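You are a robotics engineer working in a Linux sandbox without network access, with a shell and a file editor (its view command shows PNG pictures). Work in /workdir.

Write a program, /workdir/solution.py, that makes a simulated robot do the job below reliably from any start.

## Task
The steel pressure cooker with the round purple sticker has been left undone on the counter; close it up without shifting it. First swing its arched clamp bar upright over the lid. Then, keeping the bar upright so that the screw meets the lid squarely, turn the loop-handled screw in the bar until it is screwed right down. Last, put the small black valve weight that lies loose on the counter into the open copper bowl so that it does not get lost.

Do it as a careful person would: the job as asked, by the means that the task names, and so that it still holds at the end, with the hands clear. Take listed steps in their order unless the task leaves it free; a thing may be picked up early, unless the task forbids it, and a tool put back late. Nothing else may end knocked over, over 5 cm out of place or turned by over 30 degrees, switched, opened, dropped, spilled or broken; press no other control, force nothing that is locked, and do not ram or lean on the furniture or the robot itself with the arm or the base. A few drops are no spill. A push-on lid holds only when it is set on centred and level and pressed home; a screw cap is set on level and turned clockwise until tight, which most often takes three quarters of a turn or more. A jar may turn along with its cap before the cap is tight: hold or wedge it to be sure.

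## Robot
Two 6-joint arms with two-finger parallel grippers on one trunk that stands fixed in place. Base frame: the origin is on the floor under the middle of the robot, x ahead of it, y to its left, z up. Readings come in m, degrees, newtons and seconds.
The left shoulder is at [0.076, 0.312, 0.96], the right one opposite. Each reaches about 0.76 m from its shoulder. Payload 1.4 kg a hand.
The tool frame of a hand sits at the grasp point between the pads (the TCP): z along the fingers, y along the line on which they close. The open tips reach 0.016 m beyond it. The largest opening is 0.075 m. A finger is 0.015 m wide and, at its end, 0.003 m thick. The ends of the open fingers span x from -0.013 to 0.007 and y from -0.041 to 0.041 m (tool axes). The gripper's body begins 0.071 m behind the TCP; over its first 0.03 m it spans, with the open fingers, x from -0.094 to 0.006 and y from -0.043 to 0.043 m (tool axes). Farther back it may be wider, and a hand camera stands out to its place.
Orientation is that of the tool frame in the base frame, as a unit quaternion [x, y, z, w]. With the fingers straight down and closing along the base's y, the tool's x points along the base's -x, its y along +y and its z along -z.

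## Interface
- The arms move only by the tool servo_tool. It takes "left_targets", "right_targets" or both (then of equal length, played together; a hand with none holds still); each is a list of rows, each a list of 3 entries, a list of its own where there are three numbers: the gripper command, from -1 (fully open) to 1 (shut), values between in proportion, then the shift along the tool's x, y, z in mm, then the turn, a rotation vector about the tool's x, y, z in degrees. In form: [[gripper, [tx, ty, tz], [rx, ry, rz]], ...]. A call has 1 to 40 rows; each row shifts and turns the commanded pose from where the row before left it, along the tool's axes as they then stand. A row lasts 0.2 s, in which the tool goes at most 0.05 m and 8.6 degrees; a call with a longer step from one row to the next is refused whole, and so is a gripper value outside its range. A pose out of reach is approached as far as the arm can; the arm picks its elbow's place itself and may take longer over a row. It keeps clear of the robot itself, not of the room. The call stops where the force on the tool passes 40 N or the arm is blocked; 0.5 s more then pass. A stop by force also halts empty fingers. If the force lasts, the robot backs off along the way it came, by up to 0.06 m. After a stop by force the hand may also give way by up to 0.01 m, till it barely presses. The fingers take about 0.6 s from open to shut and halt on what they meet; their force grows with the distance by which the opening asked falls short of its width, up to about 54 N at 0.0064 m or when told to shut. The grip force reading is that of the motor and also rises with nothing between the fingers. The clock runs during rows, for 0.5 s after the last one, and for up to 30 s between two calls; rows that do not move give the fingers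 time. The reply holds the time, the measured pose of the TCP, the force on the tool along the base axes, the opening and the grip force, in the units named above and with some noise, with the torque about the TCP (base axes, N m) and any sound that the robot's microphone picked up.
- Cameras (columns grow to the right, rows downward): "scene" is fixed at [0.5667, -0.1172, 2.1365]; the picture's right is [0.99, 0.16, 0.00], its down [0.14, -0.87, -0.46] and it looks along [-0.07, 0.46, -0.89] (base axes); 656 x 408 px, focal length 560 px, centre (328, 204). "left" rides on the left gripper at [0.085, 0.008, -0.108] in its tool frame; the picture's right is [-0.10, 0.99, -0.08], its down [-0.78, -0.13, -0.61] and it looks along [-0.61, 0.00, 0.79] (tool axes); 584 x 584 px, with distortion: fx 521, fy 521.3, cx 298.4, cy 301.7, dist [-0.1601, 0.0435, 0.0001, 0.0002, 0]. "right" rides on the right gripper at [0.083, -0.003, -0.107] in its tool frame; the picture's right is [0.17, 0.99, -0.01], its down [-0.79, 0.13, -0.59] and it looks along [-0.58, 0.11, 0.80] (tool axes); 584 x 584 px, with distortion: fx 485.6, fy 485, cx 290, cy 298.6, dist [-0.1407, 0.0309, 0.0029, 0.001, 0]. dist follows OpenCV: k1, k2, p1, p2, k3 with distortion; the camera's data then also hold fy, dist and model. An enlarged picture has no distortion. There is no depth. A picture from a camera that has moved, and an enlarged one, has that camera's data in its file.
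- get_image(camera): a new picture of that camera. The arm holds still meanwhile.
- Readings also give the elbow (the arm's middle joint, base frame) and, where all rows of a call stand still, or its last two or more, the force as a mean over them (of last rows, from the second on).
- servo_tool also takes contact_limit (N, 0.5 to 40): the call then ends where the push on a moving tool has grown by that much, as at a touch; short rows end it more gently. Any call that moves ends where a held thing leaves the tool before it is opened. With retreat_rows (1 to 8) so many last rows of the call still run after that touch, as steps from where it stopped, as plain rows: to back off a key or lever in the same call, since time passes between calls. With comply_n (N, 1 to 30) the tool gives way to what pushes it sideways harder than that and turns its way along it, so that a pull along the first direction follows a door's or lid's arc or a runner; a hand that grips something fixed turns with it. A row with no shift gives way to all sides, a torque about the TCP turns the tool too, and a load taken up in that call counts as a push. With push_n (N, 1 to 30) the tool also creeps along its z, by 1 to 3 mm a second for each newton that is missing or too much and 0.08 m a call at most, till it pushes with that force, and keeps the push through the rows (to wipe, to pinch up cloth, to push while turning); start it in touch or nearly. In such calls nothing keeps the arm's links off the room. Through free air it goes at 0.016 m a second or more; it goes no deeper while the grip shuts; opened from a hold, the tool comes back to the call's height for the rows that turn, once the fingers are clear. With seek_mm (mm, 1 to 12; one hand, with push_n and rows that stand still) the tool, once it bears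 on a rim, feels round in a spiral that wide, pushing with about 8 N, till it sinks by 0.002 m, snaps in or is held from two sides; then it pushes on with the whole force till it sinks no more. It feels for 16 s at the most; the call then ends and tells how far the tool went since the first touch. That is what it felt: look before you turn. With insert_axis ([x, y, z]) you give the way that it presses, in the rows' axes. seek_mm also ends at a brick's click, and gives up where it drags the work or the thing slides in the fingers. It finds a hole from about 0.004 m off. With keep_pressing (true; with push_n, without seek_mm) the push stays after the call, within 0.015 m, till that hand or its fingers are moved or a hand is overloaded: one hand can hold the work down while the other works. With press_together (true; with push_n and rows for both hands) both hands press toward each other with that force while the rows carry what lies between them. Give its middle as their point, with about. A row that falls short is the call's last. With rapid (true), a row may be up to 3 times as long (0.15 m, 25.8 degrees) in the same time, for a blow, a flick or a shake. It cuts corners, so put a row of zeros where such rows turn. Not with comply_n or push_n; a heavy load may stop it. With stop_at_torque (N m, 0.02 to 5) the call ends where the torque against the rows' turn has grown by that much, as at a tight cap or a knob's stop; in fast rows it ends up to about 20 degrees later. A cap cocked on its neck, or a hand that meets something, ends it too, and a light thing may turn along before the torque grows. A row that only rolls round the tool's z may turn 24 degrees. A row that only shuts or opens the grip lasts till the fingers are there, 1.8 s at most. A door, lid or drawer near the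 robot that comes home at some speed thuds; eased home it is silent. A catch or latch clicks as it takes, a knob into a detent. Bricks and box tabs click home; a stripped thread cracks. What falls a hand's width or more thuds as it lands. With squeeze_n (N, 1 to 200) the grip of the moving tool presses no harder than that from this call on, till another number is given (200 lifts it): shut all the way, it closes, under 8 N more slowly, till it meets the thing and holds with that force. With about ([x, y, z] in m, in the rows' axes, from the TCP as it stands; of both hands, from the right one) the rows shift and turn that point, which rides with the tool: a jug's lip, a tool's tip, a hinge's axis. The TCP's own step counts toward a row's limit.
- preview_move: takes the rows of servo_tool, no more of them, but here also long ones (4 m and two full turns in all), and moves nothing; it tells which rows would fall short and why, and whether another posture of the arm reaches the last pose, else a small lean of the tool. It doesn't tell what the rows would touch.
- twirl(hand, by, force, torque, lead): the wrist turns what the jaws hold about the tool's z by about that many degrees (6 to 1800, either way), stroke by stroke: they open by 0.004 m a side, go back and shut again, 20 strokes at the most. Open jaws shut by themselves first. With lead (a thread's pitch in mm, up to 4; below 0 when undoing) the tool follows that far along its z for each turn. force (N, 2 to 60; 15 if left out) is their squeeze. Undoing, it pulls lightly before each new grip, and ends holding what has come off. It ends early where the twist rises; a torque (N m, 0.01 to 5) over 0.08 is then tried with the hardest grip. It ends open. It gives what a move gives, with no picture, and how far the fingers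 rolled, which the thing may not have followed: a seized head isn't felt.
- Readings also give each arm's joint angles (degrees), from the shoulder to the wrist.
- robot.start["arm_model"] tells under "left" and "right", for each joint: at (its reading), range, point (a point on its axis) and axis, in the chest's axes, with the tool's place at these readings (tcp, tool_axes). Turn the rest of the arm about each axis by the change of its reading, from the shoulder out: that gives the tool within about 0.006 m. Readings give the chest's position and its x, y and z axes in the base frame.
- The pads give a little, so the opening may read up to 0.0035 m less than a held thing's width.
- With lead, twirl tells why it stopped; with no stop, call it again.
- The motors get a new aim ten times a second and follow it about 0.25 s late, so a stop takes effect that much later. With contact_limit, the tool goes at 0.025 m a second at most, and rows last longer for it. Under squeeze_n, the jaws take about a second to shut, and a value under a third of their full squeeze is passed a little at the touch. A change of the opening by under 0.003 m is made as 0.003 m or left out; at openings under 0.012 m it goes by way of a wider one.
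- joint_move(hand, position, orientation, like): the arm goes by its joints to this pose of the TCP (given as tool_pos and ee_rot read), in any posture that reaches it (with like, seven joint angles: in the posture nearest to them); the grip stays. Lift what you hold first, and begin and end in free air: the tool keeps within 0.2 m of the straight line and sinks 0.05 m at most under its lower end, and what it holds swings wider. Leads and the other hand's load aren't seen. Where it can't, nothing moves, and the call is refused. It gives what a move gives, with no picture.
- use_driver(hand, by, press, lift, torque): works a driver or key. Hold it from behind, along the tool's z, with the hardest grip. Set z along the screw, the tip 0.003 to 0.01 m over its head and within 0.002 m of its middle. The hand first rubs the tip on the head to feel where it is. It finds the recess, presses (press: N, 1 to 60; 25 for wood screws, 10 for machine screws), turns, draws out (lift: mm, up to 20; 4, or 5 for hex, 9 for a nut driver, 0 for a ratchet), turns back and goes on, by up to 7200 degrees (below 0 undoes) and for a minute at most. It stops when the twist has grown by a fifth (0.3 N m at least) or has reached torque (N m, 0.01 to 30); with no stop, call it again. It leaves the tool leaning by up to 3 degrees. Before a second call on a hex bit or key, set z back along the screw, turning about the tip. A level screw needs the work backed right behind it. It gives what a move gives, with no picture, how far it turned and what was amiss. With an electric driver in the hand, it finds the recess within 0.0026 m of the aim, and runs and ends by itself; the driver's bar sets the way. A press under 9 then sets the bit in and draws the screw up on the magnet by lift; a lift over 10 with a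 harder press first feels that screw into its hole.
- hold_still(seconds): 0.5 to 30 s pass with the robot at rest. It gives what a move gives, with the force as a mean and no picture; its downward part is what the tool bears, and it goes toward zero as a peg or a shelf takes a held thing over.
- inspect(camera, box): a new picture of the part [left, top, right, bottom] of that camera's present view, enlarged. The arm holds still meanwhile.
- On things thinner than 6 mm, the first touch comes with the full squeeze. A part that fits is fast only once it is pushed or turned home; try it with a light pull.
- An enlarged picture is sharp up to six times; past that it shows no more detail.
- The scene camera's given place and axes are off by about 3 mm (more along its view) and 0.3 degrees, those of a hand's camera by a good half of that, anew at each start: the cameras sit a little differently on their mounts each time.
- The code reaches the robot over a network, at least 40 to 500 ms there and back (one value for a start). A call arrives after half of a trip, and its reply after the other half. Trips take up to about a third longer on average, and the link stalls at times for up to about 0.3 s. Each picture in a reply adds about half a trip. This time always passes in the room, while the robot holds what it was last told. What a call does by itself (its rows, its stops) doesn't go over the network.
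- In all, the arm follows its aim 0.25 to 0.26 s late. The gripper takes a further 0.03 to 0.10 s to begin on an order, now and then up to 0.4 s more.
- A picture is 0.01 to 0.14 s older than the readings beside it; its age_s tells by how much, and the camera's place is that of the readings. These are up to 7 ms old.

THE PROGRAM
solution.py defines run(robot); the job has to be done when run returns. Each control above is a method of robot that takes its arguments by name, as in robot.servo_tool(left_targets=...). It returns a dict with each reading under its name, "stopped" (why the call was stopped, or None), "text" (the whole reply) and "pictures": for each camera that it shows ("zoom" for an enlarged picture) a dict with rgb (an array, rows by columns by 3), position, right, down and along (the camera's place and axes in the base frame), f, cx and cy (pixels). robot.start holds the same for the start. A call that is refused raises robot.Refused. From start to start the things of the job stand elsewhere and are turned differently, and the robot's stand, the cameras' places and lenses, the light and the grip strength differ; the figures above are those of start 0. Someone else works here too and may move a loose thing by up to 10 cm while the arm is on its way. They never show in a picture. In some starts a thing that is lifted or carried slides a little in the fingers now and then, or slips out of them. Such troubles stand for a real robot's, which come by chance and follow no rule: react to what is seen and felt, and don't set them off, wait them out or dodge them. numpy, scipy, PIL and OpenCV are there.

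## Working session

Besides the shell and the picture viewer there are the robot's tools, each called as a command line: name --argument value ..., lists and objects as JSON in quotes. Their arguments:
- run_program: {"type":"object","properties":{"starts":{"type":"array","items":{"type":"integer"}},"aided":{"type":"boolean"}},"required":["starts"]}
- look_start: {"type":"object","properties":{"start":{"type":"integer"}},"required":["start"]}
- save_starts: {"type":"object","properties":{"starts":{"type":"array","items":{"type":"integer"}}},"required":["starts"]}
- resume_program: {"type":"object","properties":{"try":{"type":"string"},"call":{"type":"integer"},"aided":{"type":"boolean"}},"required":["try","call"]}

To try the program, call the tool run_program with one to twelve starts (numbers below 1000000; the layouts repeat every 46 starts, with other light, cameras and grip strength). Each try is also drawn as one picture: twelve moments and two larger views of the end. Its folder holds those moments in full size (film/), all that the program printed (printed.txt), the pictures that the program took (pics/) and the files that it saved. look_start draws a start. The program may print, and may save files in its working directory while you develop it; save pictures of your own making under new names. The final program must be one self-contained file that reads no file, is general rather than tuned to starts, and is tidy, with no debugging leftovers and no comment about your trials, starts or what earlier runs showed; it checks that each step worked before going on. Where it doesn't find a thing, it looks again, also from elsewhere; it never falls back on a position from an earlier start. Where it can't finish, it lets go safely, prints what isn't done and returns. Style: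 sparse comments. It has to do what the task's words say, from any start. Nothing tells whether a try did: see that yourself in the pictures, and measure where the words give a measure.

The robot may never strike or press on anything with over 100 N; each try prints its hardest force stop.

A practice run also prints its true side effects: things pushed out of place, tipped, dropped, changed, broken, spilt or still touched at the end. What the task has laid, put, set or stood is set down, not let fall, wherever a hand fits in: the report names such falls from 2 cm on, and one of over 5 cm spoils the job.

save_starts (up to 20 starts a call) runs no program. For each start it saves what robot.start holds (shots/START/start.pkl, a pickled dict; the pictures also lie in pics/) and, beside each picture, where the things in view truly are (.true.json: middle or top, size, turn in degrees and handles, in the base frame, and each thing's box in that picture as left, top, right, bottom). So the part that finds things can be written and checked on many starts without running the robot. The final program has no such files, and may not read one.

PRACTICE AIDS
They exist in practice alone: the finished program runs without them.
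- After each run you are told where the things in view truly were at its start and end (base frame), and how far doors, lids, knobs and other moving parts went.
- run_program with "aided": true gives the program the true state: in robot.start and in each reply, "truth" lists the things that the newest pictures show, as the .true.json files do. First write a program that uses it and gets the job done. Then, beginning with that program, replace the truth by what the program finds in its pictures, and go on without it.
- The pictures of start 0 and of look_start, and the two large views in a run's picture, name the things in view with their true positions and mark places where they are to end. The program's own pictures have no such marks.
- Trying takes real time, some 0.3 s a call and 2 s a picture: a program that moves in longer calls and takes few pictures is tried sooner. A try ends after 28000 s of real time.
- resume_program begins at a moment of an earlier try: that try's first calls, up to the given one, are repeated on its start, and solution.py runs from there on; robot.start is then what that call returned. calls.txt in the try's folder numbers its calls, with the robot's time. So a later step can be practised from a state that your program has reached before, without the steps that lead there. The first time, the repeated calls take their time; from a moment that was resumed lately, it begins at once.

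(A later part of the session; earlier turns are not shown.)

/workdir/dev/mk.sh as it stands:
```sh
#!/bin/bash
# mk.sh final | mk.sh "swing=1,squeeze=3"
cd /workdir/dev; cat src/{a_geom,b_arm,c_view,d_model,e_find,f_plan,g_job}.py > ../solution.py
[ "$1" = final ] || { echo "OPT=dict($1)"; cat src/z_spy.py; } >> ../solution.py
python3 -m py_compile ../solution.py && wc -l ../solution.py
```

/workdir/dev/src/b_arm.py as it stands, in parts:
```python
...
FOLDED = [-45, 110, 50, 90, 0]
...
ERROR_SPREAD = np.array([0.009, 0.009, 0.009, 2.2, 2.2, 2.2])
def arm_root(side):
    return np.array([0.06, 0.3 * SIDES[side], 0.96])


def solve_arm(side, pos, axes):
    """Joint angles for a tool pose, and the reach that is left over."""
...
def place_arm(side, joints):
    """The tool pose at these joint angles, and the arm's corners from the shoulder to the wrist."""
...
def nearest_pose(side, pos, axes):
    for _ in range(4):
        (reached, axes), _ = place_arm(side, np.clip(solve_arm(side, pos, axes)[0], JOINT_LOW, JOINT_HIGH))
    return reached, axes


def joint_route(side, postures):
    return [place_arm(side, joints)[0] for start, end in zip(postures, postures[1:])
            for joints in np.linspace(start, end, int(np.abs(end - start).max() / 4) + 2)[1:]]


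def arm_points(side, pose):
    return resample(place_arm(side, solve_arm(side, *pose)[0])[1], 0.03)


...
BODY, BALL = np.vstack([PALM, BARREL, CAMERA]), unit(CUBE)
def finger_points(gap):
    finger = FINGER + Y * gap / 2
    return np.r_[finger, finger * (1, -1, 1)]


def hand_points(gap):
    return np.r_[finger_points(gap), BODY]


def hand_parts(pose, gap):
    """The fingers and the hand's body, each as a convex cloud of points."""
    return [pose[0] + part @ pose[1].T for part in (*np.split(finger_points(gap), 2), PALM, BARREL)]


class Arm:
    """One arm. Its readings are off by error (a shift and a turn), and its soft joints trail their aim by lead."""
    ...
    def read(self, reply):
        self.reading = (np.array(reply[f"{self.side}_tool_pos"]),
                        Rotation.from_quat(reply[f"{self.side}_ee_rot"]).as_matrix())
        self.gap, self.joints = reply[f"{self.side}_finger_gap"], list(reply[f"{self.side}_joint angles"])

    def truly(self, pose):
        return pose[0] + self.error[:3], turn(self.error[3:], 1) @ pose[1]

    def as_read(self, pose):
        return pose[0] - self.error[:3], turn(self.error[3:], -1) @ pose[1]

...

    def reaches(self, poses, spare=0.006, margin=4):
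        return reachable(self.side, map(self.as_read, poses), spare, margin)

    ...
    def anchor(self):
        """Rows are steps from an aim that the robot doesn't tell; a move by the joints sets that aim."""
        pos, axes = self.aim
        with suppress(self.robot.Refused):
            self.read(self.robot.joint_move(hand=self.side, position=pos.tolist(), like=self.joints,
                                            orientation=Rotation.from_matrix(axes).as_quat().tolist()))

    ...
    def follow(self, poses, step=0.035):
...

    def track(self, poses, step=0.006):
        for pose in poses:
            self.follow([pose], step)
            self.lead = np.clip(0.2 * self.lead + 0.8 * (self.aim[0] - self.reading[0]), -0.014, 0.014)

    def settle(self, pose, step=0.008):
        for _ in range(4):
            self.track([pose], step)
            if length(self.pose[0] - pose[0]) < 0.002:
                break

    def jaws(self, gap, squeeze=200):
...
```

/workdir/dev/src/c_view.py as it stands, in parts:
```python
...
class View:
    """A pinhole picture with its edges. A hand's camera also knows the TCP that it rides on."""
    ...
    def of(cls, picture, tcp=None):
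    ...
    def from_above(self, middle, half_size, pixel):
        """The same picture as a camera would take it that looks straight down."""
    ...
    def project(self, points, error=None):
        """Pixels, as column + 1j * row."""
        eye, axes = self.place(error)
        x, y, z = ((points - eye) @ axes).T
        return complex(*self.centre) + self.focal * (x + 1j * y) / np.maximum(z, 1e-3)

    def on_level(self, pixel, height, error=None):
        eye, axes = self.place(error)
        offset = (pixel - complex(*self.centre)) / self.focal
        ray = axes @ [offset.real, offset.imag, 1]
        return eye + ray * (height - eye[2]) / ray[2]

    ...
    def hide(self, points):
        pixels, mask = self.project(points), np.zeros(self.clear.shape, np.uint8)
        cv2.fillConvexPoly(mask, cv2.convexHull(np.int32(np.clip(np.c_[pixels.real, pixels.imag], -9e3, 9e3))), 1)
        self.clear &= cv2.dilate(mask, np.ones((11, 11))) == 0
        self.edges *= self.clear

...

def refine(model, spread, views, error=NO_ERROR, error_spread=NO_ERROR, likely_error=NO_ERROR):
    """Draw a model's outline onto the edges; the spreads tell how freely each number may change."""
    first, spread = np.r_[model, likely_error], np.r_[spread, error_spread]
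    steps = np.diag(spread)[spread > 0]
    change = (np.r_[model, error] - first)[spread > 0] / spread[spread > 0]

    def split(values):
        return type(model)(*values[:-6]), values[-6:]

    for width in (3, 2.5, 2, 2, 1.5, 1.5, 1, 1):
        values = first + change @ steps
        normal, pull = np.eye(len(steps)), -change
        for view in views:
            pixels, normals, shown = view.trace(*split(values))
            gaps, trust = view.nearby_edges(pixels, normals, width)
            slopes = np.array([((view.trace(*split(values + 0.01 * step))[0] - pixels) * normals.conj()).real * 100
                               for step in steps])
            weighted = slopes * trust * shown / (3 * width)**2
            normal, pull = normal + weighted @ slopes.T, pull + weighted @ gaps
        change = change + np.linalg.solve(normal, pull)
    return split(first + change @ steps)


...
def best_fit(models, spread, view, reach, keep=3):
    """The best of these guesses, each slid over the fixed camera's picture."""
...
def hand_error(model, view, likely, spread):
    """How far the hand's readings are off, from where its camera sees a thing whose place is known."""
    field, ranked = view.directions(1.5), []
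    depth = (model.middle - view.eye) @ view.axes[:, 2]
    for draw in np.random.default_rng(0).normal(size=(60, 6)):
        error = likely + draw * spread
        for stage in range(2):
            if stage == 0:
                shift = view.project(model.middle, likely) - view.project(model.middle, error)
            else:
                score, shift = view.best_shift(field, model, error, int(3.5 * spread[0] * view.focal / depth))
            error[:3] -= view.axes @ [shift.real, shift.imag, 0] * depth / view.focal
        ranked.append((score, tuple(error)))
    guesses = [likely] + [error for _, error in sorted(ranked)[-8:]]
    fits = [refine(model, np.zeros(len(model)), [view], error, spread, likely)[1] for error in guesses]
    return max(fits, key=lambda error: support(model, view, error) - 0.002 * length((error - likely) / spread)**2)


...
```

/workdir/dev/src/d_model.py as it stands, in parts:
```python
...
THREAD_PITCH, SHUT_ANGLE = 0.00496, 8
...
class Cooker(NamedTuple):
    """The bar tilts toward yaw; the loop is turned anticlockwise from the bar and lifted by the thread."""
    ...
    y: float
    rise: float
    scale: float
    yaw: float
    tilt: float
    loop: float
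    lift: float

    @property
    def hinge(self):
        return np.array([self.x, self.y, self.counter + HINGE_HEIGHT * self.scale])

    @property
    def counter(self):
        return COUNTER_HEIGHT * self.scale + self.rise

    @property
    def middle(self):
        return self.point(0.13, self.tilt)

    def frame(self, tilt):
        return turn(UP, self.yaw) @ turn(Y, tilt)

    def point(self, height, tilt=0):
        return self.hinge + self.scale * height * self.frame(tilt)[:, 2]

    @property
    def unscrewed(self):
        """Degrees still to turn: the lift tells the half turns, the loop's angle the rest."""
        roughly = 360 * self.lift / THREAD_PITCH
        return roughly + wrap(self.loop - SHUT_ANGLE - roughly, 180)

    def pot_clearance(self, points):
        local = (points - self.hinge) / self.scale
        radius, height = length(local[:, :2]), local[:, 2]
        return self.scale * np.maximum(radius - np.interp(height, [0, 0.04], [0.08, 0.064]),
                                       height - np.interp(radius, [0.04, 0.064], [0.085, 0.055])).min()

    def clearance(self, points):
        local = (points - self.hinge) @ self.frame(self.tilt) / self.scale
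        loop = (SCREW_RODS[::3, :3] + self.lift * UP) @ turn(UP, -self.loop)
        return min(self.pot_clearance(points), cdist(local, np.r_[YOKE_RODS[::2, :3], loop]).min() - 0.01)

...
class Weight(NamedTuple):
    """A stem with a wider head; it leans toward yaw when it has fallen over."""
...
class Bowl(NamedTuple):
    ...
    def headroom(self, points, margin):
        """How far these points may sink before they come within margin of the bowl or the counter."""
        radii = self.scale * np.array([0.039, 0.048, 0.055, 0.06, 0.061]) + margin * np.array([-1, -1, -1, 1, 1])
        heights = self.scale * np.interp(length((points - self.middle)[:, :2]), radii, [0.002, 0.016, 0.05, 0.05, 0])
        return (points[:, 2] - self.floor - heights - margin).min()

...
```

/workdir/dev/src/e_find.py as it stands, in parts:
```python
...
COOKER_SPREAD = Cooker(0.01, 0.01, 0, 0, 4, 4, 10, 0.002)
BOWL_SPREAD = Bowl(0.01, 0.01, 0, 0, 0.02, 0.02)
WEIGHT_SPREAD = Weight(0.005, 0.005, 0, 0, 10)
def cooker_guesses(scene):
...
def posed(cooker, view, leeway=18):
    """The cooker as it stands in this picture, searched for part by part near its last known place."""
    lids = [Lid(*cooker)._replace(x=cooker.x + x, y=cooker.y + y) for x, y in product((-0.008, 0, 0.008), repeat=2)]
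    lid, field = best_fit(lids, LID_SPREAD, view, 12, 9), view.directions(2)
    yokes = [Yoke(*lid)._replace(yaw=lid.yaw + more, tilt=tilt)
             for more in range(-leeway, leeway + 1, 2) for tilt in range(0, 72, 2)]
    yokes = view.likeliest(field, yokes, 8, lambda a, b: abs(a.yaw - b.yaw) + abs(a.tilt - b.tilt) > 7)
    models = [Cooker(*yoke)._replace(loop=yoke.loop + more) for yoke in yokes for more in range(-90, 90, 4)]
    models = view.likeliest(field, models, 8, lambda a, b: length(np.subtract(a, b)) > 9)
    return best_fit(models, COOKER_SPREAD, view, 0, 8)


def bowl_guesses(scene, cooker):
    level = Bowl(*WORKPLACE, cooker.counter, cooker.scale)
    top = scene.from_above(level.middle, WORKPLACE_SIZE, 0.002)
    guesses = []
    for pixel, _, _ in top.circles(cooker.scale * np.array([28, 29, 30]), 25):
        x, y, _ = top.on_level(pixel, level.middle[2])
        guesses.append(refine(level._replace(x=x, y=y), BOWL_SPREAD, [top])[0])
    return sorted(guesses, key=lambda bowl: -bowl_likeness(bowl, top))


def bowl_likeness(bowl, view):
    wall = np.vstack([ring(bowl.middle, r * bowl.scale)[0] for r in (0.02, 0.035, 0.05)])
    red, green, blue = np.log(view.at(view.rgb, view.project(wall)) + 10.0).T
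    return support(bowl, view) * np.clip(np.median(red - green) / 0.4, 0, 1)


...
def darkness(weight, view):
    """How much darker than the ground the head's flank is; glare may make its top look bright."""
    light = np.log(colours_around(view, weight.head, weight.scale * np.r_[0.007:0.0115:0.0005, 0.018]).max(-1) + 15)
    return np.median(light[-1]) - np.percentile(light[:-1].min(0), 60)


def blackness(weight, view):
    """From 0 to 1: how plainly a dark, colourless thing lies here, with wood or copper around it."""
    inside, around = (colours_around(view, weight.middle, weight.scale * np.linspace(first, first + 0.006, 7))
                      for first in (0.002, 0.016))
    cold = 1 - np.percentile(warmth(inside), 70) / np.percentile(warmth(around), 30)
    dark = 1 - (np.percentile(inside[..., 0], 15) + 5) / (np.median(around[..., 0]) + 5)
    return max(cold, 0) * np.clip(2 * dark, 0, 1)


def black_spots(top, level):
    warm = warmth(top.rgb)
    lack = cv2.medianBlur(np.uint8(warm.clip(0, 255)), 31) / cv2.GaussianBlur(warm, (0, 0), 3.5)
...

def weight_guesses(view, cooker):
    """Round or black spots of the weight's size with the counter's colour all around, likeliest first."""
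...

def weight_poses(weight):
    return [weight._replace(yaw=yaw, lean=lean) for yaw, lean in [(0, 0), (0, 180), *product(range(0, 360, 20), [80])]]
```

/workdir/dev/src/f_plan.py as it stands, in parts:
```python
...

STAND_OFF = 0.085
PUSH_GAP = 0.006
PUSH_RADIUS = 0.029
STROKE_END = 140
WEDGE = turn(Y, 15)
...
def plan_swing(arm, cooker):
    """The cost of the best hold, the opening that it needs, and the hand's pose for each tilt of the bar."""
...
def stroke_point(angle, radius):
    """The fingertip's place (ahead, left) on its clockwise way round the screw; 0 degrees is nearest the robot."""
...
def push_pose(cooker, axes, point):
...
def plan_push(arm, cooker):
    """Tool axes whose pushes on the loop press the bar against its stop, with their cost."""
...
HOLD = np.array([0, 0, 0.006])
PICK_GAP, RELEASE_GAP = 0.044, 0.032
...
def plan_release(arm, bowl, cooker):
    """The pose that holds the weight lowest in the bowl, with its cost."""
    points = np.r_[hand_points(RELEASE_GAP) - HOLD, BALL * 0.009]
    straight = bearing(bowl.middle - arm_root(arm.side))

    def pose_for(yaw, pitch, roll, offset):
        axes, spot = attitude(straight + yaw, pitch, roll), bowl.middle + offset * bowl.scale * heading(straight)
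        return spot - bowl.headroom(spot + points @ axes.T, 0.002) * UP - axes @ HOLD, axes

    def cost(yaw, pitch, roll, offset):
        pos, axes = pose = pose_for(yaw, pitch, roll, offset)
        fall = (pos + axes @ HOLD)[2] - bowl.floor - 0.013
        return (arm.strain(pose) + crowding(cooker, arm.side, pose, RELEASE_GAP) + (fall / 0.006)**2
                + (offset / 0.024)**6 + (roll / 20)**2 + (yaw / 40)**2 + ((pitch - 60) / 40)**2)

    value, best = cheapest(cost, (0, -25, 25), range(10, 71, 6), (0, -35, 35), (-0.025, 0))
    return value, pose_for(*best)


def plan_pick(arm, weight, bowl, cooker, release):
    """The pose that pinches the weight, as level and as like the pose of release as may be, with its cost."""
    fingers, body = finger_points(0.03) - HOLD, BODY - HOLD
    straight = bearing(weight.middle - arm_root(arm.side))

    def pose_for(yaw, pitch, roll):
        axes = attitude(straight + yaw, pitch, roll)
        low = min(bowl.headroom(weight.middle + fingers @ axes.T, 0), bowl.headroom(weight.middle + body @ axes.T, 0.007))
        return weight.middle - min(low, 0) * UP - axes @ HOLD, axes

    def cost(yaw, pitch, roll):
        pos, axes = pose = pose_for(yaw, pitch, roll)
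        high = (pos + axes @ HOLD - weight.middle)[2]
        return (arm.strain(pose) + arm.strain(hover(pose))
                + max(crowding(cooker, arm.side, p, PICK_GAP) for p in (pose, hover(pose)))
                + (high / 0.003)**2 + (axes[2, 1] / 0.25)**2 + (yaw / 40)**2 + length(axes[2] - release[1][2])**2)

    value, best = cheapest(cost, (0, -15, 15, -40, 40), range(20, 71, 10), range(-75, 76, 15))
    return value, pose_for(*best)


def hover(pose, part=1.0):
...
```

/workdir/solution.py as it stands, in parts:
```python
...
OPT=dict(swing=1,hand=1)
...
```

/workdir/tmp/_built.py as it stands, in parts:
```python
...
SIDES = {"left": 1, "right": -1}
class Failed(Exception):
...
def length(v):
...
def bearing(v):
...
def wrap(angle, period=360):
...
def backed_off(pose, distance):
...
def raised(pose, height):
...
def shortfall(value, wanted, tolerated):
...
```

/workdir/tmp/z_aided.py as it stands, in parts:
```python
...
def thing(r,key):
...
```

```bash
cd /workdir/dev; cp src/g_job.py ../tmp/g_job_old.py; cat > src/g_job.py <<'E'
# ---------------------------------------------------------------- the job

UPRIGHT = 11
SHUT = 4
ATTEMPTS = 5
LOOKOUTS = [(swing, -45, 110, 68, 90, roll) for roll in (90, -90) for swing in (0, 35, -35)]


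class Job:
    def __init__(self, robot):
        self.robot = robot
        self.arms = {side: Arm(robot, side) for side in SIDES}
        self.pictures = dict(robot.start["pictures"])
        self.cooker = self.bowl = self.busy = None
        self.seats = []

    # ---- looking

    def view_of(self, camera, picture):
        if camera in self.arms:
            arm = self.arms[camera]
            view, hidden = View.of(picture, arm.reading[0]), hand_parts(arm.reading, arm.gap)[:3]
        else:
            view, hidden = View.of(picture), [part for arm in self.arms.values() for part in hand_parts(arm.pose, 0)[2:]]
        for part in hidden:
            view.hide(part)
        return view

    def look(self, camera):
        self.pictures[camera] = self.robot.get_image(camera=camera)["pictures"][camera]
        return self.view_of(camera, self.pictures[camera])

    def zoom(self, camera, middle, radius):
        box = box_around(self.pictures[camera], middle, radius)
        return self.view_of(camera, self.robot.inspect(camera=camera, box=box)["pictures"]["zoom"])

    def align(self, arm, model, least=0.3):
        """Learn the hand's error from its view of a known thing. Gives that view, or None if the thing isn't there."""
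        view = self.look(arm.side)
        error = hand_error(model, view, arm.error, arm.doubt * ERROR_SPREAD)
        if support(model, view, error) < least:
            return None
        arm.error, arm.doubt = error, 0.4
        return view

    def search(self, spot, name):
        """Look with the fixed camera, then again with the arms elsewhere, and through the hands' cameras."""
        self.withdraw()
        found = spot("scene")
        for arm, posture in product(self.arms.values(), LOOKOUTS):
            if found:
                break
            arm.take(posture)
            found = spot("scene") or self.cooker and self.spot_by_hand(arm, spot)
            arm.take([0, *FOLDED])
        if not found:
            raise Failed(f"the {name} is not in sight")
        return found

    def spot_by_hand(self, arm, spot):
        found = spot(arm.side)
        if found:
            view = self.align(arm, self.cooker) or self.look(arm.side)
            x, y, _ = view.on_level(view.project(found.middle), found.middle[2], arm.error)
            return found._replace(x=x, y=y)
        return None

    def spot_cooker(self, camera):
        if camera != "scene":
            return None
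        known = [self.cooker] if self.cooker else []
        for guess in known + cooker_guesses(self.look(camera))[:3]:
            view = self.zoom(camera, guess.point(0.06, guess.tilt), 0.16)
            cooker = measured(guess, view)
            if support(cooker, view) > 0.45:
                return cooker.facing(known[0].yaw if known else 180)
        return None

    def spot_bowl(self, camera):
        for guess in bowl_guesses(self.look(camera), self.cooker)[:3]:
            view = self.zoom(camera, guess.middle, 0.12)
            bowl = best_fit([guess], BOWL_SPREAD, view, 10)
            if bowl_likeness(bowl, view) > 0.35:
                return bowl
        return None

    def spot_weight(self, camera):
        for guess in weight_guesses(self.look(camera), self.cooker)[:4]:
            view = self.zoom(camera, guess.middle, 0.09)
            weight = best_fit(weight_poses(guess), WEIGHT_SPREAD, view, 14, 20)
            if is_weight(weight, view):
                return weight
        return None

    def weight_in_bowl(self):
        level = Weight(*self.bowl[:4])
        top = self.zoom("scene", self.bowl.middle, 0.12).from_above(level.middle, (0.08, 0.08), 0.0015)
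        return any(black > 0.4 and length(spot.middle - level.middle) < 0.045 for black, spot in black_spots(top, level))

    def watch(self, arm=None):
        """Bring the cooker's state up to date, and with it the error of the hand that is near it."""
        view = self.zoom("scene", self.cooker.point(0.08, self.cooker.tilt), 0.145)
        cooker = posed(self.cooker, view)
        if support(cooker, view) < 0.3:
            raise Failed("the cooker is not where it was")
        if arm:
            cooker = cooker.seated_at(np.median(self.seats))
            close = self.align(arm, cooker, 0.25)
            if close is None:
                raise Failed("the hand's camera does not see the screw")
            views = [view, close]
            fits = [refine(cooker._replace(lift=cooker.lift + turns * THREAD_PITCH), COOKER_SPREAD, views,
                           arm.error, arm.doubt * ERROR_SPREAD, arm.error) for turns in (0, -0.5, 0.5, -1, 1)]
            cooker, arm.error = max(fits, key=lambda fit: sum(support(fit[0], v, fit[1]) for v in views))
            self.seats = self.seats[-8:] + [cooker.seat]
        self.cooker = cooker.seated_at(np.median(self.seats))

    # ---- moving

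    def room(self, arm, pose):
        hand = pose[0] + hand_points(arm.gap)[::3] @ pose[1].T
        return min(self.cooker.clearance(hand), self.cooker.clearance(arm_points(arm.side, pose)) - 0.035,
                   self.bowl.headroom(hand, 0) if self.bowl else hand[:, 2].min() - self.cooker.counter)

    def travel(self, arm, pose, room=0.06):
        """Go by the joints, along the shortest of a few routes that leaves about this much room."""
        if self.busy is not arm:
            self.withdraw()
        ends = arm.aim, arm.as_read(pose)
        first, last, *over = (solve_arm(arm.side, *nearest_pose(arm.side, *raised(end, height)))[0]
                              for height in (0, 0.09) for end in ends)
        folded = [np.r_[joints[0], FOLDED] for joints in (first, last)]
        routes = [[arm.truly(p) for p in joint_route(arm.side, [first, *out, *middle, *back, last])]
                  for out, middle, back in product(([], over[:1]), ([], folded[:1], folded), ([], over[1:]))]
        self.busy, arm.lead, arm.doubt = arm, np.zeros(3), 1.0
        arm.follow(min(routes, key=lambda route: sum(1 + shortfall(self.room(arm, p), room, room / 5)**2 for p in route)))

    def withdraw(self):
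        arm = self.busy
        if arm:
            self.travel(arm, arm.truly(place_arm(arm.side, [arm.posture[0], *FOLDED])[0]))
            self.busy = None
            arm.anchor()

    def raise_arms(self):
        for arm in self.arms.values():
            arm.take(arm.posture - [0, 20, 0, 0, 0, 0], [arm.posture[0], *FOLDED])
            arm.anchor()

    def best_arm(self, plan):
        (cost, *result), arm = min(((plan(arm), arm) for arm in self.arms.values()), key=lambda pair: pair[0][0])
        if not np.isfinite(cost):
            raise Failed("the work is out of reach")
        return arm, *result

    # ---- the bar

    def swing_bar(self):
        planned = self.cooker
        arm, opening, pose_at = self.best_arm(lambda arm: plan_swing(arm, planned))
        arm.jaws(opening)
        self.travel(arm, backed_off(pose_at(planned, planned.tilt), STAND_OFF))
        self.watch(arm)
        home, aimed = self.cooker, self.cooker.tilt
        if length(home.middle - planned.middle) > 0.015:
            raise Failed("the cooker has been moved")
        try:
            for distance in (STAND_OFF, 0.055, 0.028, 0):
                arm.settle(backed_off(pose_at(home, aimed), distance))
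                if 0 < distance < STAND_OFF and not self.align(arm, home, 0.22):
                    raise Failed("the screw is not where it was")
            arm.jaws(0, squeeze=5)
            for goal in (45, 22, 8, 2, 0, -1):
                if arm.gap < 0.004:
                    raise Failed("the screw is not between the fingers")
                if self.cooker.tilt > max(goal, 1.5):
                    tilts = np.linspace(aimed, max(aimed - self.cooker.tilt, -10) + goal, 5)
                    arm.follow([raised(pose_at(home, tilt), -SINK * (1 - tilt / home.tilt)) for tilt in tilts[1:]], 0.006)
                    aimed, self.cooker = tilts[-1], self.cooker._replace(tilt=goal, loop=home.loop)
                    self.watch()
        finally:
            arm.jaws(opening)
            arm.track([backed_off(arm.pose, distance) for distance in (0.01, 0.03, 0.06, 0.09)], 0.01)
        self.cooker = self.cooker._replace(loop=home.loop)
        self.watch()

    # ---- the screw

    def check_upright(self):
        if self.cooker.tilt > UPRIGHT:
            raise Failed("the bar does not stay upright")

    def turn_screw(self):
        self.check_upright()
        arm, axes = self.best_arm(lambda arm: plan_push(arm, self.cooker))
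        arm.jaws(PUSH_GAP)
        self.travel(arm, push_pose(self.cooker, axes, (-0.095, 0)))
        self.watch(arm)
        axes, tight = plan_push(arm, self.cooker)[1], False
        for _ in range(12):
            arm.settle(push_pose(self.cooker, axes, (-0.065, 0)), 0.015)
            self.watch(arm)
            self.check_upright()
            if tight and self.cooker.unscrewed < 2 * SHUT:
                return
            tight = self.stroke(arm, axes)
        raise Failed("the screw does not go down")

    def stroke(self, arm, axes):
        """Push one end of the loop round by up to half a turn, by sight. Tells whether the screw came to its stop."""
        radius, path = PUSH_RADIUS * self.cooker.scale, self.cooker

        def move(points, step=0.006):
            arm.track([push_pose(path, axes, point) for point in points], step)

        loop_end = (bearing(axes @ WEDGE[:, 2]) + 90 - path.yaw - path.loop + 58) % 180 - 58
        tip = loop_end - np.interp(loop_end, [-20, 30, 70], [38, 45, 32])
        entry = stroke_point(tip, radius)
        move([(-0.065, entry[1]), (-0.05, entry[1]), entry], 0.012)
        goal, stalls = max(loop_end - 30 + min(path.unscrewed, 100), tip + 1), 0
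        try:
            while tip < STROKE_END + 20 * (self.cooker.unscrewed < 2 * SHUT):
                before, goal = self.cooker, min(goal, max(STROKE_END, tip + 4))
                move([stroke_point(angle, radius) for angle in np.linspace(tip, goal, int((goal - tip) / 20) + 2)[1:]])
                self.cooker, tip = before._replace(loop=path.loop - max(goal - loop_end, 0)), goal
                if tip >= STROKE_END and path.unscrewed > STROKE_END + 40 - loop_end:
                    break
                self.watch(arm)
                self.check_upright()
                left = self.cooker.unscrewed
                stalls = stalls + 1 if before.unscrewed - left < 2 else 0
                pot_gave = length(self.cooker.hinge - before.hinge) > 0.0015 or before.yaw - self.cooker.yaw > 1.5
                if left < SHUT and stalls and (pot_gave or stalls > 2 and tip > loop_end + path.unscrewed - 15):
                    return True
                goal = STROKE_END if left > STROKE_END - tip + 20 else tip + np.clip(0.7 * left, 4, 60)
        finally:
            arm.lead = np.zeros(3)
            clear = stroke_point(tip - 25, radius + 0.003)
            move([clear, (-0.065, clear[1])], 0.01)
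        return False

    def close_cooker(self):
        cooker = self.search(self.spot_cooker, "cooker")
        self.cooker, self.seats = cooker.seated_at(cooker.seat), [cooker.seat]
        self.bowl = self.spot_bowl("scene")
        if self.cooker.tilt > UPRIGHT:
            self.swing_bar()
        self.turn_screw()

    # ---- the weight

    def pick(self, arm, weight, pose):
        arm.jaws(PICK_GAP)
        self.travel(arm, hover(pose, 1.3))
        for part in (0.7, 0.3, 0):
            if not self.align(arm, weight):
                arm.follow([hover(pose, 1.3)])
                raise Failed("the weight is not where it was")
            arm.settle(hover(pose, part))
        arm.jaws(0, squeeze=25)
        if arm.gap > 0.01:
            arm.follow([hover(pose, 0.3), hover(pose)], 0.01)
        if arm.gap < 0.01:
            raise Failed("the weight is not between the fingers")

    def place(self, arm):
        """Tells whether the bowl was there to take the weight."""
        pose = plan_release(arm, self.bowl, self.cooker)[1]
        self.travel(arm, raised(backed_off(pose, 0.03), self.bowl.middle[2] + 0.045 - pose[0][2]), 0.04)
        if not self.align(arm, self.bowl):
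            return False
        pose = plan_release(arm, self.bowl, self.cooker)[1]
        above = self.bowl.middle[2] + 0.03 - pose[0][2]
        for part in (1, 0.5):
            arm.settle(raised(pose, part * above))
            if not self.align(arm, self.bowl):
                arm.follow([raised(pose, above + 0.02)])
                return False
        arm.settle(pose, 0.005)
        arm.jaws(RELEASE_GAP)
        arm.track([raised(pose, 0.01), raised(pose, above)], 0.008)
        return True

    def carry(self, arm, weight, pose):
        try:
            self.pick(arm, weight, pose)
            for _ in range(3):
                if self.place(arm):
                    return
                self.travel(arm, hover(pose, 1.3), 0.04)
                self.bowl = self.spot_bowl("scene") or self.bowl
            raise Failed("the bowl is not where it was")
        finally:
            if arm.holding:
                self.travel(arm, hover(pose), 0.04)
                arm.settle(pose)
                arm.jaws(PICK_GAP)
                arm.follow([hover(pose, 1.3)])

    def stow_weight(self):
        self.bowl = self.search(self.spot_bowl, "bowl")
        if self.weight_in_bowl():
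            return
        weight = self.search(self.spot_weight, "weight")
        arm, pose = self.best_arm(lambda arm: plan_pick(arm, weight, self.bowl, self.cooker))
        self.carry(arm, weight, pose)
        self.bowl = self.search(self.spot_bowl, "bowl")
        if not self.weight_in_bowl():
            raise Failed("the weight does not show in the bowl")

    def persist(self, step):
        for _ in range(ATTEMPTS):
            try:
                step()
                return True
            except (Failed, self.robot.Refused) as trouble:
                print("Trouble:", trouble)
        return False


def run(robot):
    job = Job(robot)
    job.persist(job.raise_arms)
    if not job.persist(job.close_cooker):
        print("Not done: the cooker is not closed, and the valve weight is not in the bowl.")
    elif not job.persist(job.stow_weight):
        print("Not done: the cooker is closed, but the valve weight is not in the bowl.")
    else:
        print("Done: the cooker is closed and the valve weight is in the bowl.")
    job.persist(job.withdraw)
E
python3 - <<'E'
p='src/b_arm.py'; s=open(p).read()
s=s.replace('''    def reaches(self''','''    @property
    def posture(self):
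        return solve_arm(self.side, *self.aim)[0]

    @property
    def holding(self):
        return self.grip == 1 and self.gap > 0.01

    def reaches(self''')
s=s.replace('''    def track(self''','''    def take(self, *postures):
        self.lead, self.doubt = np.zeros(3), 1.0
        self.follow(map(self.truly, joint_route(self.side, np.array([self.posture, *postures]))))

    def track(self''')
open(p,'w').write(s)

p='src/c_view.py'; s=open(p).read()
s=s.replace('''def refine(model''','''def box_around(picture, middle, radius):
    x, y, depth = ((middle - picture["position"]) @ picture[key] for key in ("right", "down", "along"))
    size, scale = np.shape(picture["rgb"])[1::-1], picture["f"] / max(depth, 0.05)
    half = min(radius * scale, min(size) / 2)
    centre = np.clip([picture["cx"] + x * scale, picture["cy"] + y * scale], half, np.subtract(size, half))
    return [int(edge) for edge in np.r_[centre - half, centre + half]]


def refine(model''')
s=s.replace("int(3.5 * spread[0] * view.focal / depth))","reach)").replace('''    for draw in np.random''','''    reach = int(view.focal * np.hypot(3.5 * spread[0] / depth, 2.5 * np.radians(spread[3])))
    for draw in np.random''')
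open(p,'w').write(s)

p='src/d_model.py'; s=open(p).read()
a=s.index("    @property\n    def unscrewed"); b=s.index("    def pot_clearance")
s=s[:a]+'''    @property
    def unscrewed(self):
        return 360 * self.lift / THREAD_PITCH

    @property
    def seat(self):
        """The loop's angle once the screw is down."""
        return self.loop - self.unscrewed

    def seated_at(self, rough_seat):
        """The rough seat tells the half turns that are left (in doubt, fewer), the loop's angle the rest."""
        left = self.loop - rough_seat - 30
        left += wrap(self.loop - SHUT_ANGLE - left, 180)
        return self._replace(lift=(left if left > -8 else left % 180) * THREAD_PITCH / 360)

    def facing(self, yaw):
        """An upright bar looks the same from both sides."""
        if self.tilt < 3 and abs(wrap(self.yaw - yaw)) > 90:
            return self._replace(yaw=self.yaw + 180, tilt=-self.tilt)
        return self

'''+s[b:]
open(p,'w').write(s)

p='src/e_find.py'; s=open(p).read()
s=s.replace('''def bowl_guesses''','''def measured(guess, view):
    """Like posed, but the cooker's size and the screw's lift are found as well."""
    spread = COOKER_SPREAD._replace(scale=0.03, lift=0.003)
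    fits = [best_fit([cooker._replace(scale=cooker.scale + more) for more in np.arange(-0.03, 0.031, 0.01)], spread, view, 12)
            for cooker in (guess, posed(guess, view))]
    cooker = posed(max(fits, key=lambda fit: support(fit, view)), view)
    return best_fit([cooker._replace(lift=lift) for lift in np.arange(0, 0.016, 0.002)], spread, view, 0)


def bowl_guesses''')
s=s.replace('''    return best_fit(models, COOKER_SPREAD, view, 0, 8)
''','''    fits = [refine(model, COOKER_SPREAD, [view])[0] for model in models + [Cooker(*lid)]]
    return max(fits, key=lambda fit: support(fit, view) - 0.003 * abs(fit.yaw - cooker.yaw))
''')
s=s.replace('''def weight_poses''','''def is_weight(weight, view):
    return support(weight, view) > 0.35 and max(darkness(weight, view), blackness(weight, view)) > 0.4


def weight_poses''')
open(p,'w').write(s)

p='src/f_plan.py'; s=open(p).read()
s=s.replace("STAND_OFF = 0.085\n","STAND_OFF, SINK = 0.085, 0.005\n")
s=s.replace("def plan_pick(arm, weight, bowl, cooker, release):","def plan_pick(arm, weight, bowl, cooker):")
s=s.replace('''    fingers, body = finger_points(0.03) - HOLD, BODY - HOLD
    straight = bearing(weight.middle - arm_root(arm.side))
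''','''    release_cost, release = plan_release(arm, bowl, cooker)
    fingers, body, spot = finger_points(0.03) - HOLD, BODY - HOLD, 0.6 * weight.middle + 0.4 * weight.head
    straight = bearing(spot - arm_root(arm.side))
''')
a=s.index("    def pose_for(yaw, pitch, roll):"); s=s[:a]+s[a:].replace("weight.middle","spot").replace("return value, pose_for","return value + release_cost, pose_for")
s=s.replace("+ (yaw / 40)**2 + length(axes[2] - release[1][2])**2)","+ (yaw / 40)**2 + length(axes[2] - release[1][2])**2)")
open(p,'w').write(s)
E
cat > src/z_spy.py <<'E'


import pickle, time as _time, sys as _sys
LOG=open('log.txt','w')
def log(*a): print(*a,file=LOG,flush=True)
def r1(v,k=1000): return np.round(np.array(v)*k).astype(int).tolist()
class Spy:
    def __init__(s,robot):
        s.r=robot; s.start=robot.start; s.Refused=robot.Refused; s.th={}; s.pics=[]; s.n=0; s.stack=[]; s.job=None; s.t=0; s.note(robot.start,{}); s.c0=s.cooker()
    def note(s,r,kw):
        for t in r.get('truth',[]):
            for k in ('yoke','clamp screw','pressure cooker valve','copper weighing'):
                if t['name'].startswith(k): s.th[k.replace(' weighing','')]=dict(t,n=s.n)
        s.t=r.get('time',s.t)
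        if 'left_tool_pos' in r: s.reading={k:v for k,v in r.items() if k.endswith(('tool_pos','ee_rot','gap'))}
        for k,p in r.get('pictures',{}).items():
            j=s.job
            s.pics.append(dict(tag='/'.join(s.stack),n=s.n,name=k,camera=kw.get('camera'),cam=p,truth=dict(s.th),reading=s.reading,cooker=j and j.cooker and tuple(j.cooker),bowl=j and j.bowl and tuple(j.bowl),arms=j and {a.side:(a.error,a.doubt,a.gap) for a in j.arms.values()}))
    def __getattr__(s,n):
        def f(**kw):
            r=getattr(s.r,n)(**kw); s.n+=1; s.note(r,kw)
            if r.get('stopped') or 'out of reach' in r['text']: t=r['stopped'] or r['text'][r['text'].index('out of reach'):].split('\n')[0][48:]; log('STOP',s.n,t[:100])
            return r
        return f
    def cooker(s):
        if 'yoke' not in s.th or 'clamp screw' not in s.th: return None
        y,sc=s.th['yoke'],s.th['clamp screw']; piv=np.array(y['pivot']); lift=0.0141*sc['now']/1023; S=length(np.array(sc['centre'])-piv)/(0.1574+lift)
        return Cooker(piv[0],piv[1],piv[2]-0.9924*S,S,bearing(y['axis'])-90,y['now'],8+sc['now'],lift)
    def txt(s):
        c=s.cooker()
        return '%.0f/%.0f/%.0fmm/%.0f'%(c.tilt,c.loop-8,length(c.hinge-s.c0.hinge)*1000,wrap(c.yaw-s.c0.yaw)) if c else ''
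def _wrap(name):
    old=getattr(Job,name)
    def f(self,*a,**k):
        S=self.robot; S.job=self; S.stack.append(name); out='EXC'
        try: out=old(self,*a,**k); return out
        except Failed as e: out='FAILED '+str(e); raise
        finally:
            S.stack.pop(); c=self.cooker; arm=a[0] if a and isinstance(a[0],Arm) else None; t=''
            if name=='watch' and c: t='seen %.1f/%.0f(lift%+.0f) true %s'%(c.tilt,c.unscrewed,c.seat-self.seats[-1],S.txt()); S.pics[-1]['after']=tuple(c)
            if name in('watch','align') and arm: t+=' err %s %s'%(r1(arm.error[:3]),r1(arm.error[3:],10))
            if name in('watch','align') or name[:4]=='spot': t+=' sup %.2f'%LAST[0]
            if name=='align': S.pics[-1].update(model=(type(a[1]).__name__,tuple(a[1])),result=arm.error); t+=' '+type(a[1]).__name__+(' UNSEEN' if out is None else '')
            if name[:4]=='spot' and isinstance(out,tuple): S.pics[-1].update(model=(type(out).__name__,tuple(out)),result=None); t+=' %s'%np.round(out,3).tolist()
            if name=='spot_weight': w=S.th.get('pressure cooker valve',{}); t+=' true %s %s'%(w.get('centre'),w.get('tilt'))
            if name in('travel','pick','place'): t+=' %s %s gap %.1f'%(arm.side,r1(solve_arm(arm.side,*arm.reading)[0],1),arm.gap*1000)
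            if name=='stroke': t+=' skew %.0f'%wrap(c.yaw+180-bearing(a[1]@WEDGE[:,2]))
            if not (name=='align' and S.stack[-1]=='watch'): log(' '*len(S.stack)+name,S.n,t,out if isinstance(out,(str,bool,np.bool_)) else '')
    setattr(Job,name,f)
for _n in list(vars(Job)):
    if not _n.startswith('_') and _n not in('room','zoom','look','view_of','persist','best_arm','check_upright','search','withdraw') and callable(getattr(Job,_n)): _wrap(_n)
LAST=[0]; _support=support
def support(*a): LAST[0]=_support(*a); return LAST[0]
_send=Arm.send; SENT=[]
def _sd(self,rows,**k):
    aim=self.aim
    try: return _send(self,rows,**k)
    finally: SENT.append(dict(n=self.robot.n,tag='/'.join(self.robot.stack),side=self.side,aim=aim,reading=self.reading,joints=self.joints,gap=self.gap,error=self.error,lead=self.lead,grip=self.grip))
Arm.send=_sd
_run=run
ATTEMPTS=OPT.get('attempts',3)
if OPT.get('collect'):
    _stow=Job.stow_weight
    def _sw(self):
        if not hasattr(self,'collected'):
            self.collected=self.withdraw(); self.robot.stack.append('collect')
            for g in weight_guesses(self.look('scene'),self.cooker)[:6]: self.zoom('scene',g.middle,0.09); self.robot.pics[-1]['guess']=tuple(g)
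            self.robot.stack.pop()
        _stow(self)
    Job.stow_weight=_sw
if OPT.get('swing'): Job.turn_screw=lambda self:None
if OPT.get('noweight'): Job.stow_weight=lambda self:None
def run(robot):
    S=Spy(robot)
    try: _run(S)
    finally:
        pickle.dump(S.pics,open('data.pkl','wb')); pickle.dump(SENT,open('sent.pkl','wb')); print('END',S.txt(),'cpu %.0f'%_time.process_time())
E
./mk.sh "collect=1"; df -h /workdir | tail -1
```

```text
1368 ../solution.py
/dev/vda        252G  2.7G   79G   4% /
```

run_program --starts '[28,44,16,2]' --aided true

```text
start 28: the program ran to its end; ended at 428 s after 259 calls; force stops 0; side effects: none; picture: runs/016_start28/film.png
truly, at the start (base frame, m): yoke of the sixth steel pressure cooker from the l middle [0.49, 0.4, 1.043], turned to 70.0 degrees (shut 0.0, open 70.0); clamp screw of the sixth steel pressure cooker fro middle [0.436, 0.344, 1.072], turned to 1023.1 degrees (shut 0.0, open 1080.0); pressure cooker valve weight middle [0.332, 0.519, 0.926], turned 113.0 degrees; copper weighing bowl middle [0.467, 0.738, 0.942], turned -109.0 degrees; clamp spindle of the sixth steel pressure cooker f middle [0.471, 0.38, 1.053], slid to 0.0146 (shut 0.0, open 0.017); steel pressure cooker middle [0.551, 0.463, 0.988], turned -44.0 degrees; pressure cooker lid middle [0.551, 0.463, 1.081], turned -44.0 degrees; left stock cupboard door middle [0.281, 0.496, 0.515], turned to 0.0 degrees (shut 0.0, open 108.0)
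truly, at the end (base frame, m): yoke of the sixth steel pressure cooker from the l middle [0.549, 0.462, 1.104], turned to 0.0 degrees (shut 0.0, open 70.0); clamp screw of the sixth steel pressure cooker fro middle [0.549, 0.462, 1.173], turned to -0.0 degrees (shut 0.0, open 1080.0); pressure cooker valve weight middle [0.475, 0.745, 0.928], turned 119.0 degrees; copper weighing bowl middle [0.467, 0.738, 0.942], turned -109.0 degrees; pressure cooker lid middle [0.549, 0.462, 1.081], turned -39.0 degrees; steel pressure cooker middle [0.549, 0.462, 0.988], turned -39.0 degrees
truly, parts that move: yoke of the sixth steel pressure cooker from the l turns from 0 (shut) to 70 (open) degrees: 70 at the start, 0 to 70 on the way, 0 at the end; clamp screw of the sixth steel pressure cooker fro turns from 0 (shut) to 1080 (open) degrees: 1023.1 at the start, -0 to 1023.1 on the way, -0 at the end; clamp spindle of the sixth steel pressure cooker f slides from 0 (shut) to 17 (open) mm: 14.6 at the start, -0 to 14.6 on the way, -0 at the end; left stock cupboard door turns from 0 (shut) to 108 (open) degrees: 0 at the start, 0 to 0 on the way, 0 at the end; shop scale tare button slides from 0 (shut) to 2 (open) mm: -0 at the start, -0 to -0 on the way, -0 at the end
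Done: the cooker is closed and the valve weight is in the bowl.
END 0/0/2mm/5 cpu 93

start 44: the program ran to its end; ended at 433 s after 246 calls; force stops 0; side effects: pressure cooker valve weight was let fall 2 cm into its place; picture: runs/016_start44/film.png
truly, at the start (base frame, m): yoke of the sixth steel pressure cooker from the l middle [0.649, 0.088, 1.1], turned to 70.0 degrees (shut 0.0, open 70.0); clamp screw of the sixth steel pressure cooker fro middle [0.596, 0.151, 1.129], turned to 1023.1 degrees (shut 0.0, open 1080.0); pressure cooker valve weight middle [0.586, 0.105, 0.978], turned 136.0 degrees; copper weighing bowl middle [0.771, 0.369, 0.994], turned 98.0 degrees; right stock cupboard door middle [0.562, -0.264, 0.55], turned to 0.0 degrees (shut 0.0, open 108.0); left stock cupboard door middle [0.528, 0.215, 0.55], turned to 0.0 degrees (shut 0.0, open 108.0); clamp spindle of the sixth steel pressure cooker f middle [0.631, 0.11, 1.11], slid to 0.0152 (shut 0.0, open 0.018)
truly, at the end (base frame, m): yoke of the sixth steel pressure cooker from the l middle [0.714, 0.025, 1.163], turned to 0.0 degrees (shut 0.0, open 70.0); clamp screw of the sixth steel pressure cooker fro middle [0.715, 0.025, 1.235], turned to 0.0 degrees (shut 0.0, open 1080.0); pressure cooker valve weight middle [0.776, 0.345, 0.979], turned -65.0 degrees; copper weighing bowl middle [0.77, 0.37, 0.994], turned 97.0 degrees
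truly, parts that move: yoke of the sixth steel pressure cooker from the l turns from 0 (shut) to 70 (open) degrees: 70 at the start, -0 to 70 on the way, 0 at the end; clamp screw of the sixth steel pressure cooker fro turns from 0 (shut) to 1080 (open) degrees: 1023.1 at the start, -0 to 1023.1 on the way, 0 at the end; right stock cupboard door turns from 0 (shut) to 108 (open) degrees: 0 at the start, 0 to 0 on the way, 0 at the end; left stock cupboard door turns from 0 (shut) to 108 (open) degrees: 0 at the start, 0 to 0 on the way, 0 at the end; clamp spindle of the sixth steel pressure cooker f slides from 0 (shut) to 18 (open) mm: 15.2 at the start, 0 to 15.2 on the way, -0 at the end; card reader enter key slides from 0 (shut) to 2 (open) mm: -0 at the start, -0 to -0 on the way, -0 at the end; card reader five key slides from 0 (shut) to 2 (open) mm: -0 at the start, -0 to -0 on the way, -0 at the end; card reader cancel key slides from 0 (shut) to 2 (open) mm: -0 at the start, -0 to -0 on the way, -0 at the end
Done: the cooker is closed and the valve weight is in the bowl.
END 0/0/8mm/-12 cpu 96

start 16: the program ran to its end; ended at 358 s after 252 calls; force stops 0; side effects: pressure cooker valve weight was let fall 3 cm into its place; picture: runs/016_start16/film.png
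truly, at the start (base frame, m): yoke of the sixth steel pressure cooker from the l middle [0.532, -0.193, 1.096], turned to 70.0 degrees (shut 0.0, open 70.0); clamp screw of the sixth steel pressure cooker fro middle [0.45, -0.191, 1.126], turned to 1023.1 degrees (shut 0.0, open 1080.0); pressure cooker valve weight middle [0.53, 0.103, 0.974], turned -110.0 degrees; copper weighing bowl middle [0.786, 0.104, 0.99], turned -45.0 degrees; clamp spindle of the sixth steel pressure cooker f middle [0.503, -0.192, 1.107], slid to 0.0153 (shut 0.0, open 0.018); gift card middle [0.595, 0.589, 0.964], turned -17.0 degrees
truly, at the end (base frame, m): yoke of the sixth steel pressure cooker from the l middle [0.627, -0.189, 1.161], turned to 0.0 degrees (shut 0.0, open 70.0); clamp screw of the sixth steel pressure cooker fro middle [0.627, -0.189, 1.233], turned to 0.0 degrees (shut 0.0, open 1080.0); pressure cooker valve weight middle [0.761, 0.111, 0.975], turned -78.0 degrees; copper weighing bowl middle [0.781, 0.109, 0.99], turned -43.0 degrees; pressure cooker lid middle [0.627, -0.189, 1.136], turned -98.0 degrees; clamp spindle of the sixth steel pressure cooker f middle [0.627, -0.189, 1.176], slid to -0.0 (shut 0.0, open 0.018); steel pressure cooker middle [0.627, -0.189, 1.039], turned -98.0 degrees
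truly, parts that move: yoke of the sixth steel pressure cooker from the l turns from 0 (shut) to 70 (open) degrees: 70 at the start, -0 to 70 on the way, 0 at the end; clamp screw of the sixth steel pressure cooker fro turns from 0 (shut) to 1080 (open) degrees: 1023.1 at the start, -0 to 1023.1 on the way, 0 at the end; clamp spindle of the sixth steel pressure cooker f slides from 0 (shut) to 18 (open) mm: 15.3 at the start, 0 to 15.3 on the way, -0 at the end; shop scale tare button slides from 0 (shut) to 2 (open) mm: -0 at the start, -0 to -0 on the way, -0 at the end
Done: the cooker is closed and the valve weight is in the bowl.
END 0/0/7mm/-7 cpu 99

start 2: the program ran to its end; ended at 333 s after 249 calls; force stops 0; side effects: none; picture: runs/016_start2/film.png
truly, at the start (base frame, m): yoke of the sixth steel pressure cooker from the l middle [0.618, -0.019, 0.979], turned to 70.0 degrees (shut 0.0, open 70.0); clamp screw of the sixth steel pressure cooker fro middle [0.556, -0.058, 1.006], turned to 1023.1 degrees (shut 0.0, open 1080.0); pressure cooker valve weight middle [0.741, 0.152, 0.87], turned -169.0 degrees; copper weighing bowl middle [0.802, 0.301, 0.885], turned 130.0 degrees; clamp spindle of the sixth steel pressure cooker f middle [0.596, -0.033, 0.989], slid to 0.0137 (shut 0.0, open 0.016); steel pressure cooker middle [0.688, 0.024, 0.928], turned -58.0 degrees; pressure cooker lid middle [0.688, 0.024, 1.014], turned -58.0 degrees; left stock cupboard door middle [0.533, 0.212, 0.486], turned to 0.0 degrees (shut 0.0, open 108.0); gift card middle [0.531, 0.711, 0.861], turned -4.0 degrees; coin middle [0.717, 0.599, 0.862], turned -84.0 degrees; right stock cupboard door middle [0.576, -0.217, 0.486], turned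 to 0.0 degrees (shut 0.0, open 108.0)
truly, at the end (base frame, m): yoke of the sixth steel pressure cooker from the l middle [0.69, 0.02, 1.036], turned to 0.0 degrees (shut 0.0, open 70.0); clamp screw of the sixth steel pressure cooker fro middle [0.69, 0.02, 1.101], turned to -0.0 degrees (shut 0.0, open 1080.0); pressure cooker valve weight middle [0.788, 0.326, 0.871], turned 160.0 degrees; copper weighing bowl middle [0.801, 0.302, 0.885], turned 130.0 degrees
truly, parts that move: yoke of the sixth steel pressure cooker from the l turns from 0 (shut) to 70 (open) degrees: 70 at the start, -0 to 70 on the way, 0 at the end; clamp screw of the sixth steel pressure cooker fro turns from 0 (shut) to 1080 (open) degrees: 1023.1 at the start, -0 to 1023.1 on the way, -0 at the end; clamp spindle of the sixth steel pressure cooker f slides from 0 (shut) to 16 (open) mm: 13.7 at the start, -0 to 13.7 on the way, -0 at the end; left stock cupboard door turns from 0 (shut) to 108 (open) degrees: 0 at the start, 0 to 0 on the way, 0 at the end; right stock cupboard door turns from 0 (shut) to 108 (open) degrees: 0 at the start, 0 to 0 on the way, 0 at the end; shop scale tare button slides from 0 (shut) to 2 (open) mm: -0 at the start, -0 to -0 on the way, -0 at the end; card reader enter key slides from 0 (shut) to 2 (open) mm: -0 at the start, -0 to -0 on the way, -0 at the end; card reader five key slides from 0 (shut) to 2 (open) mm: -0 at the start, -0 to -0 on the way, -0 at the end
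Done: the cooker is closed and the valve weight is in the bowl.
END 0/0/4mm/7 cpu 91
```

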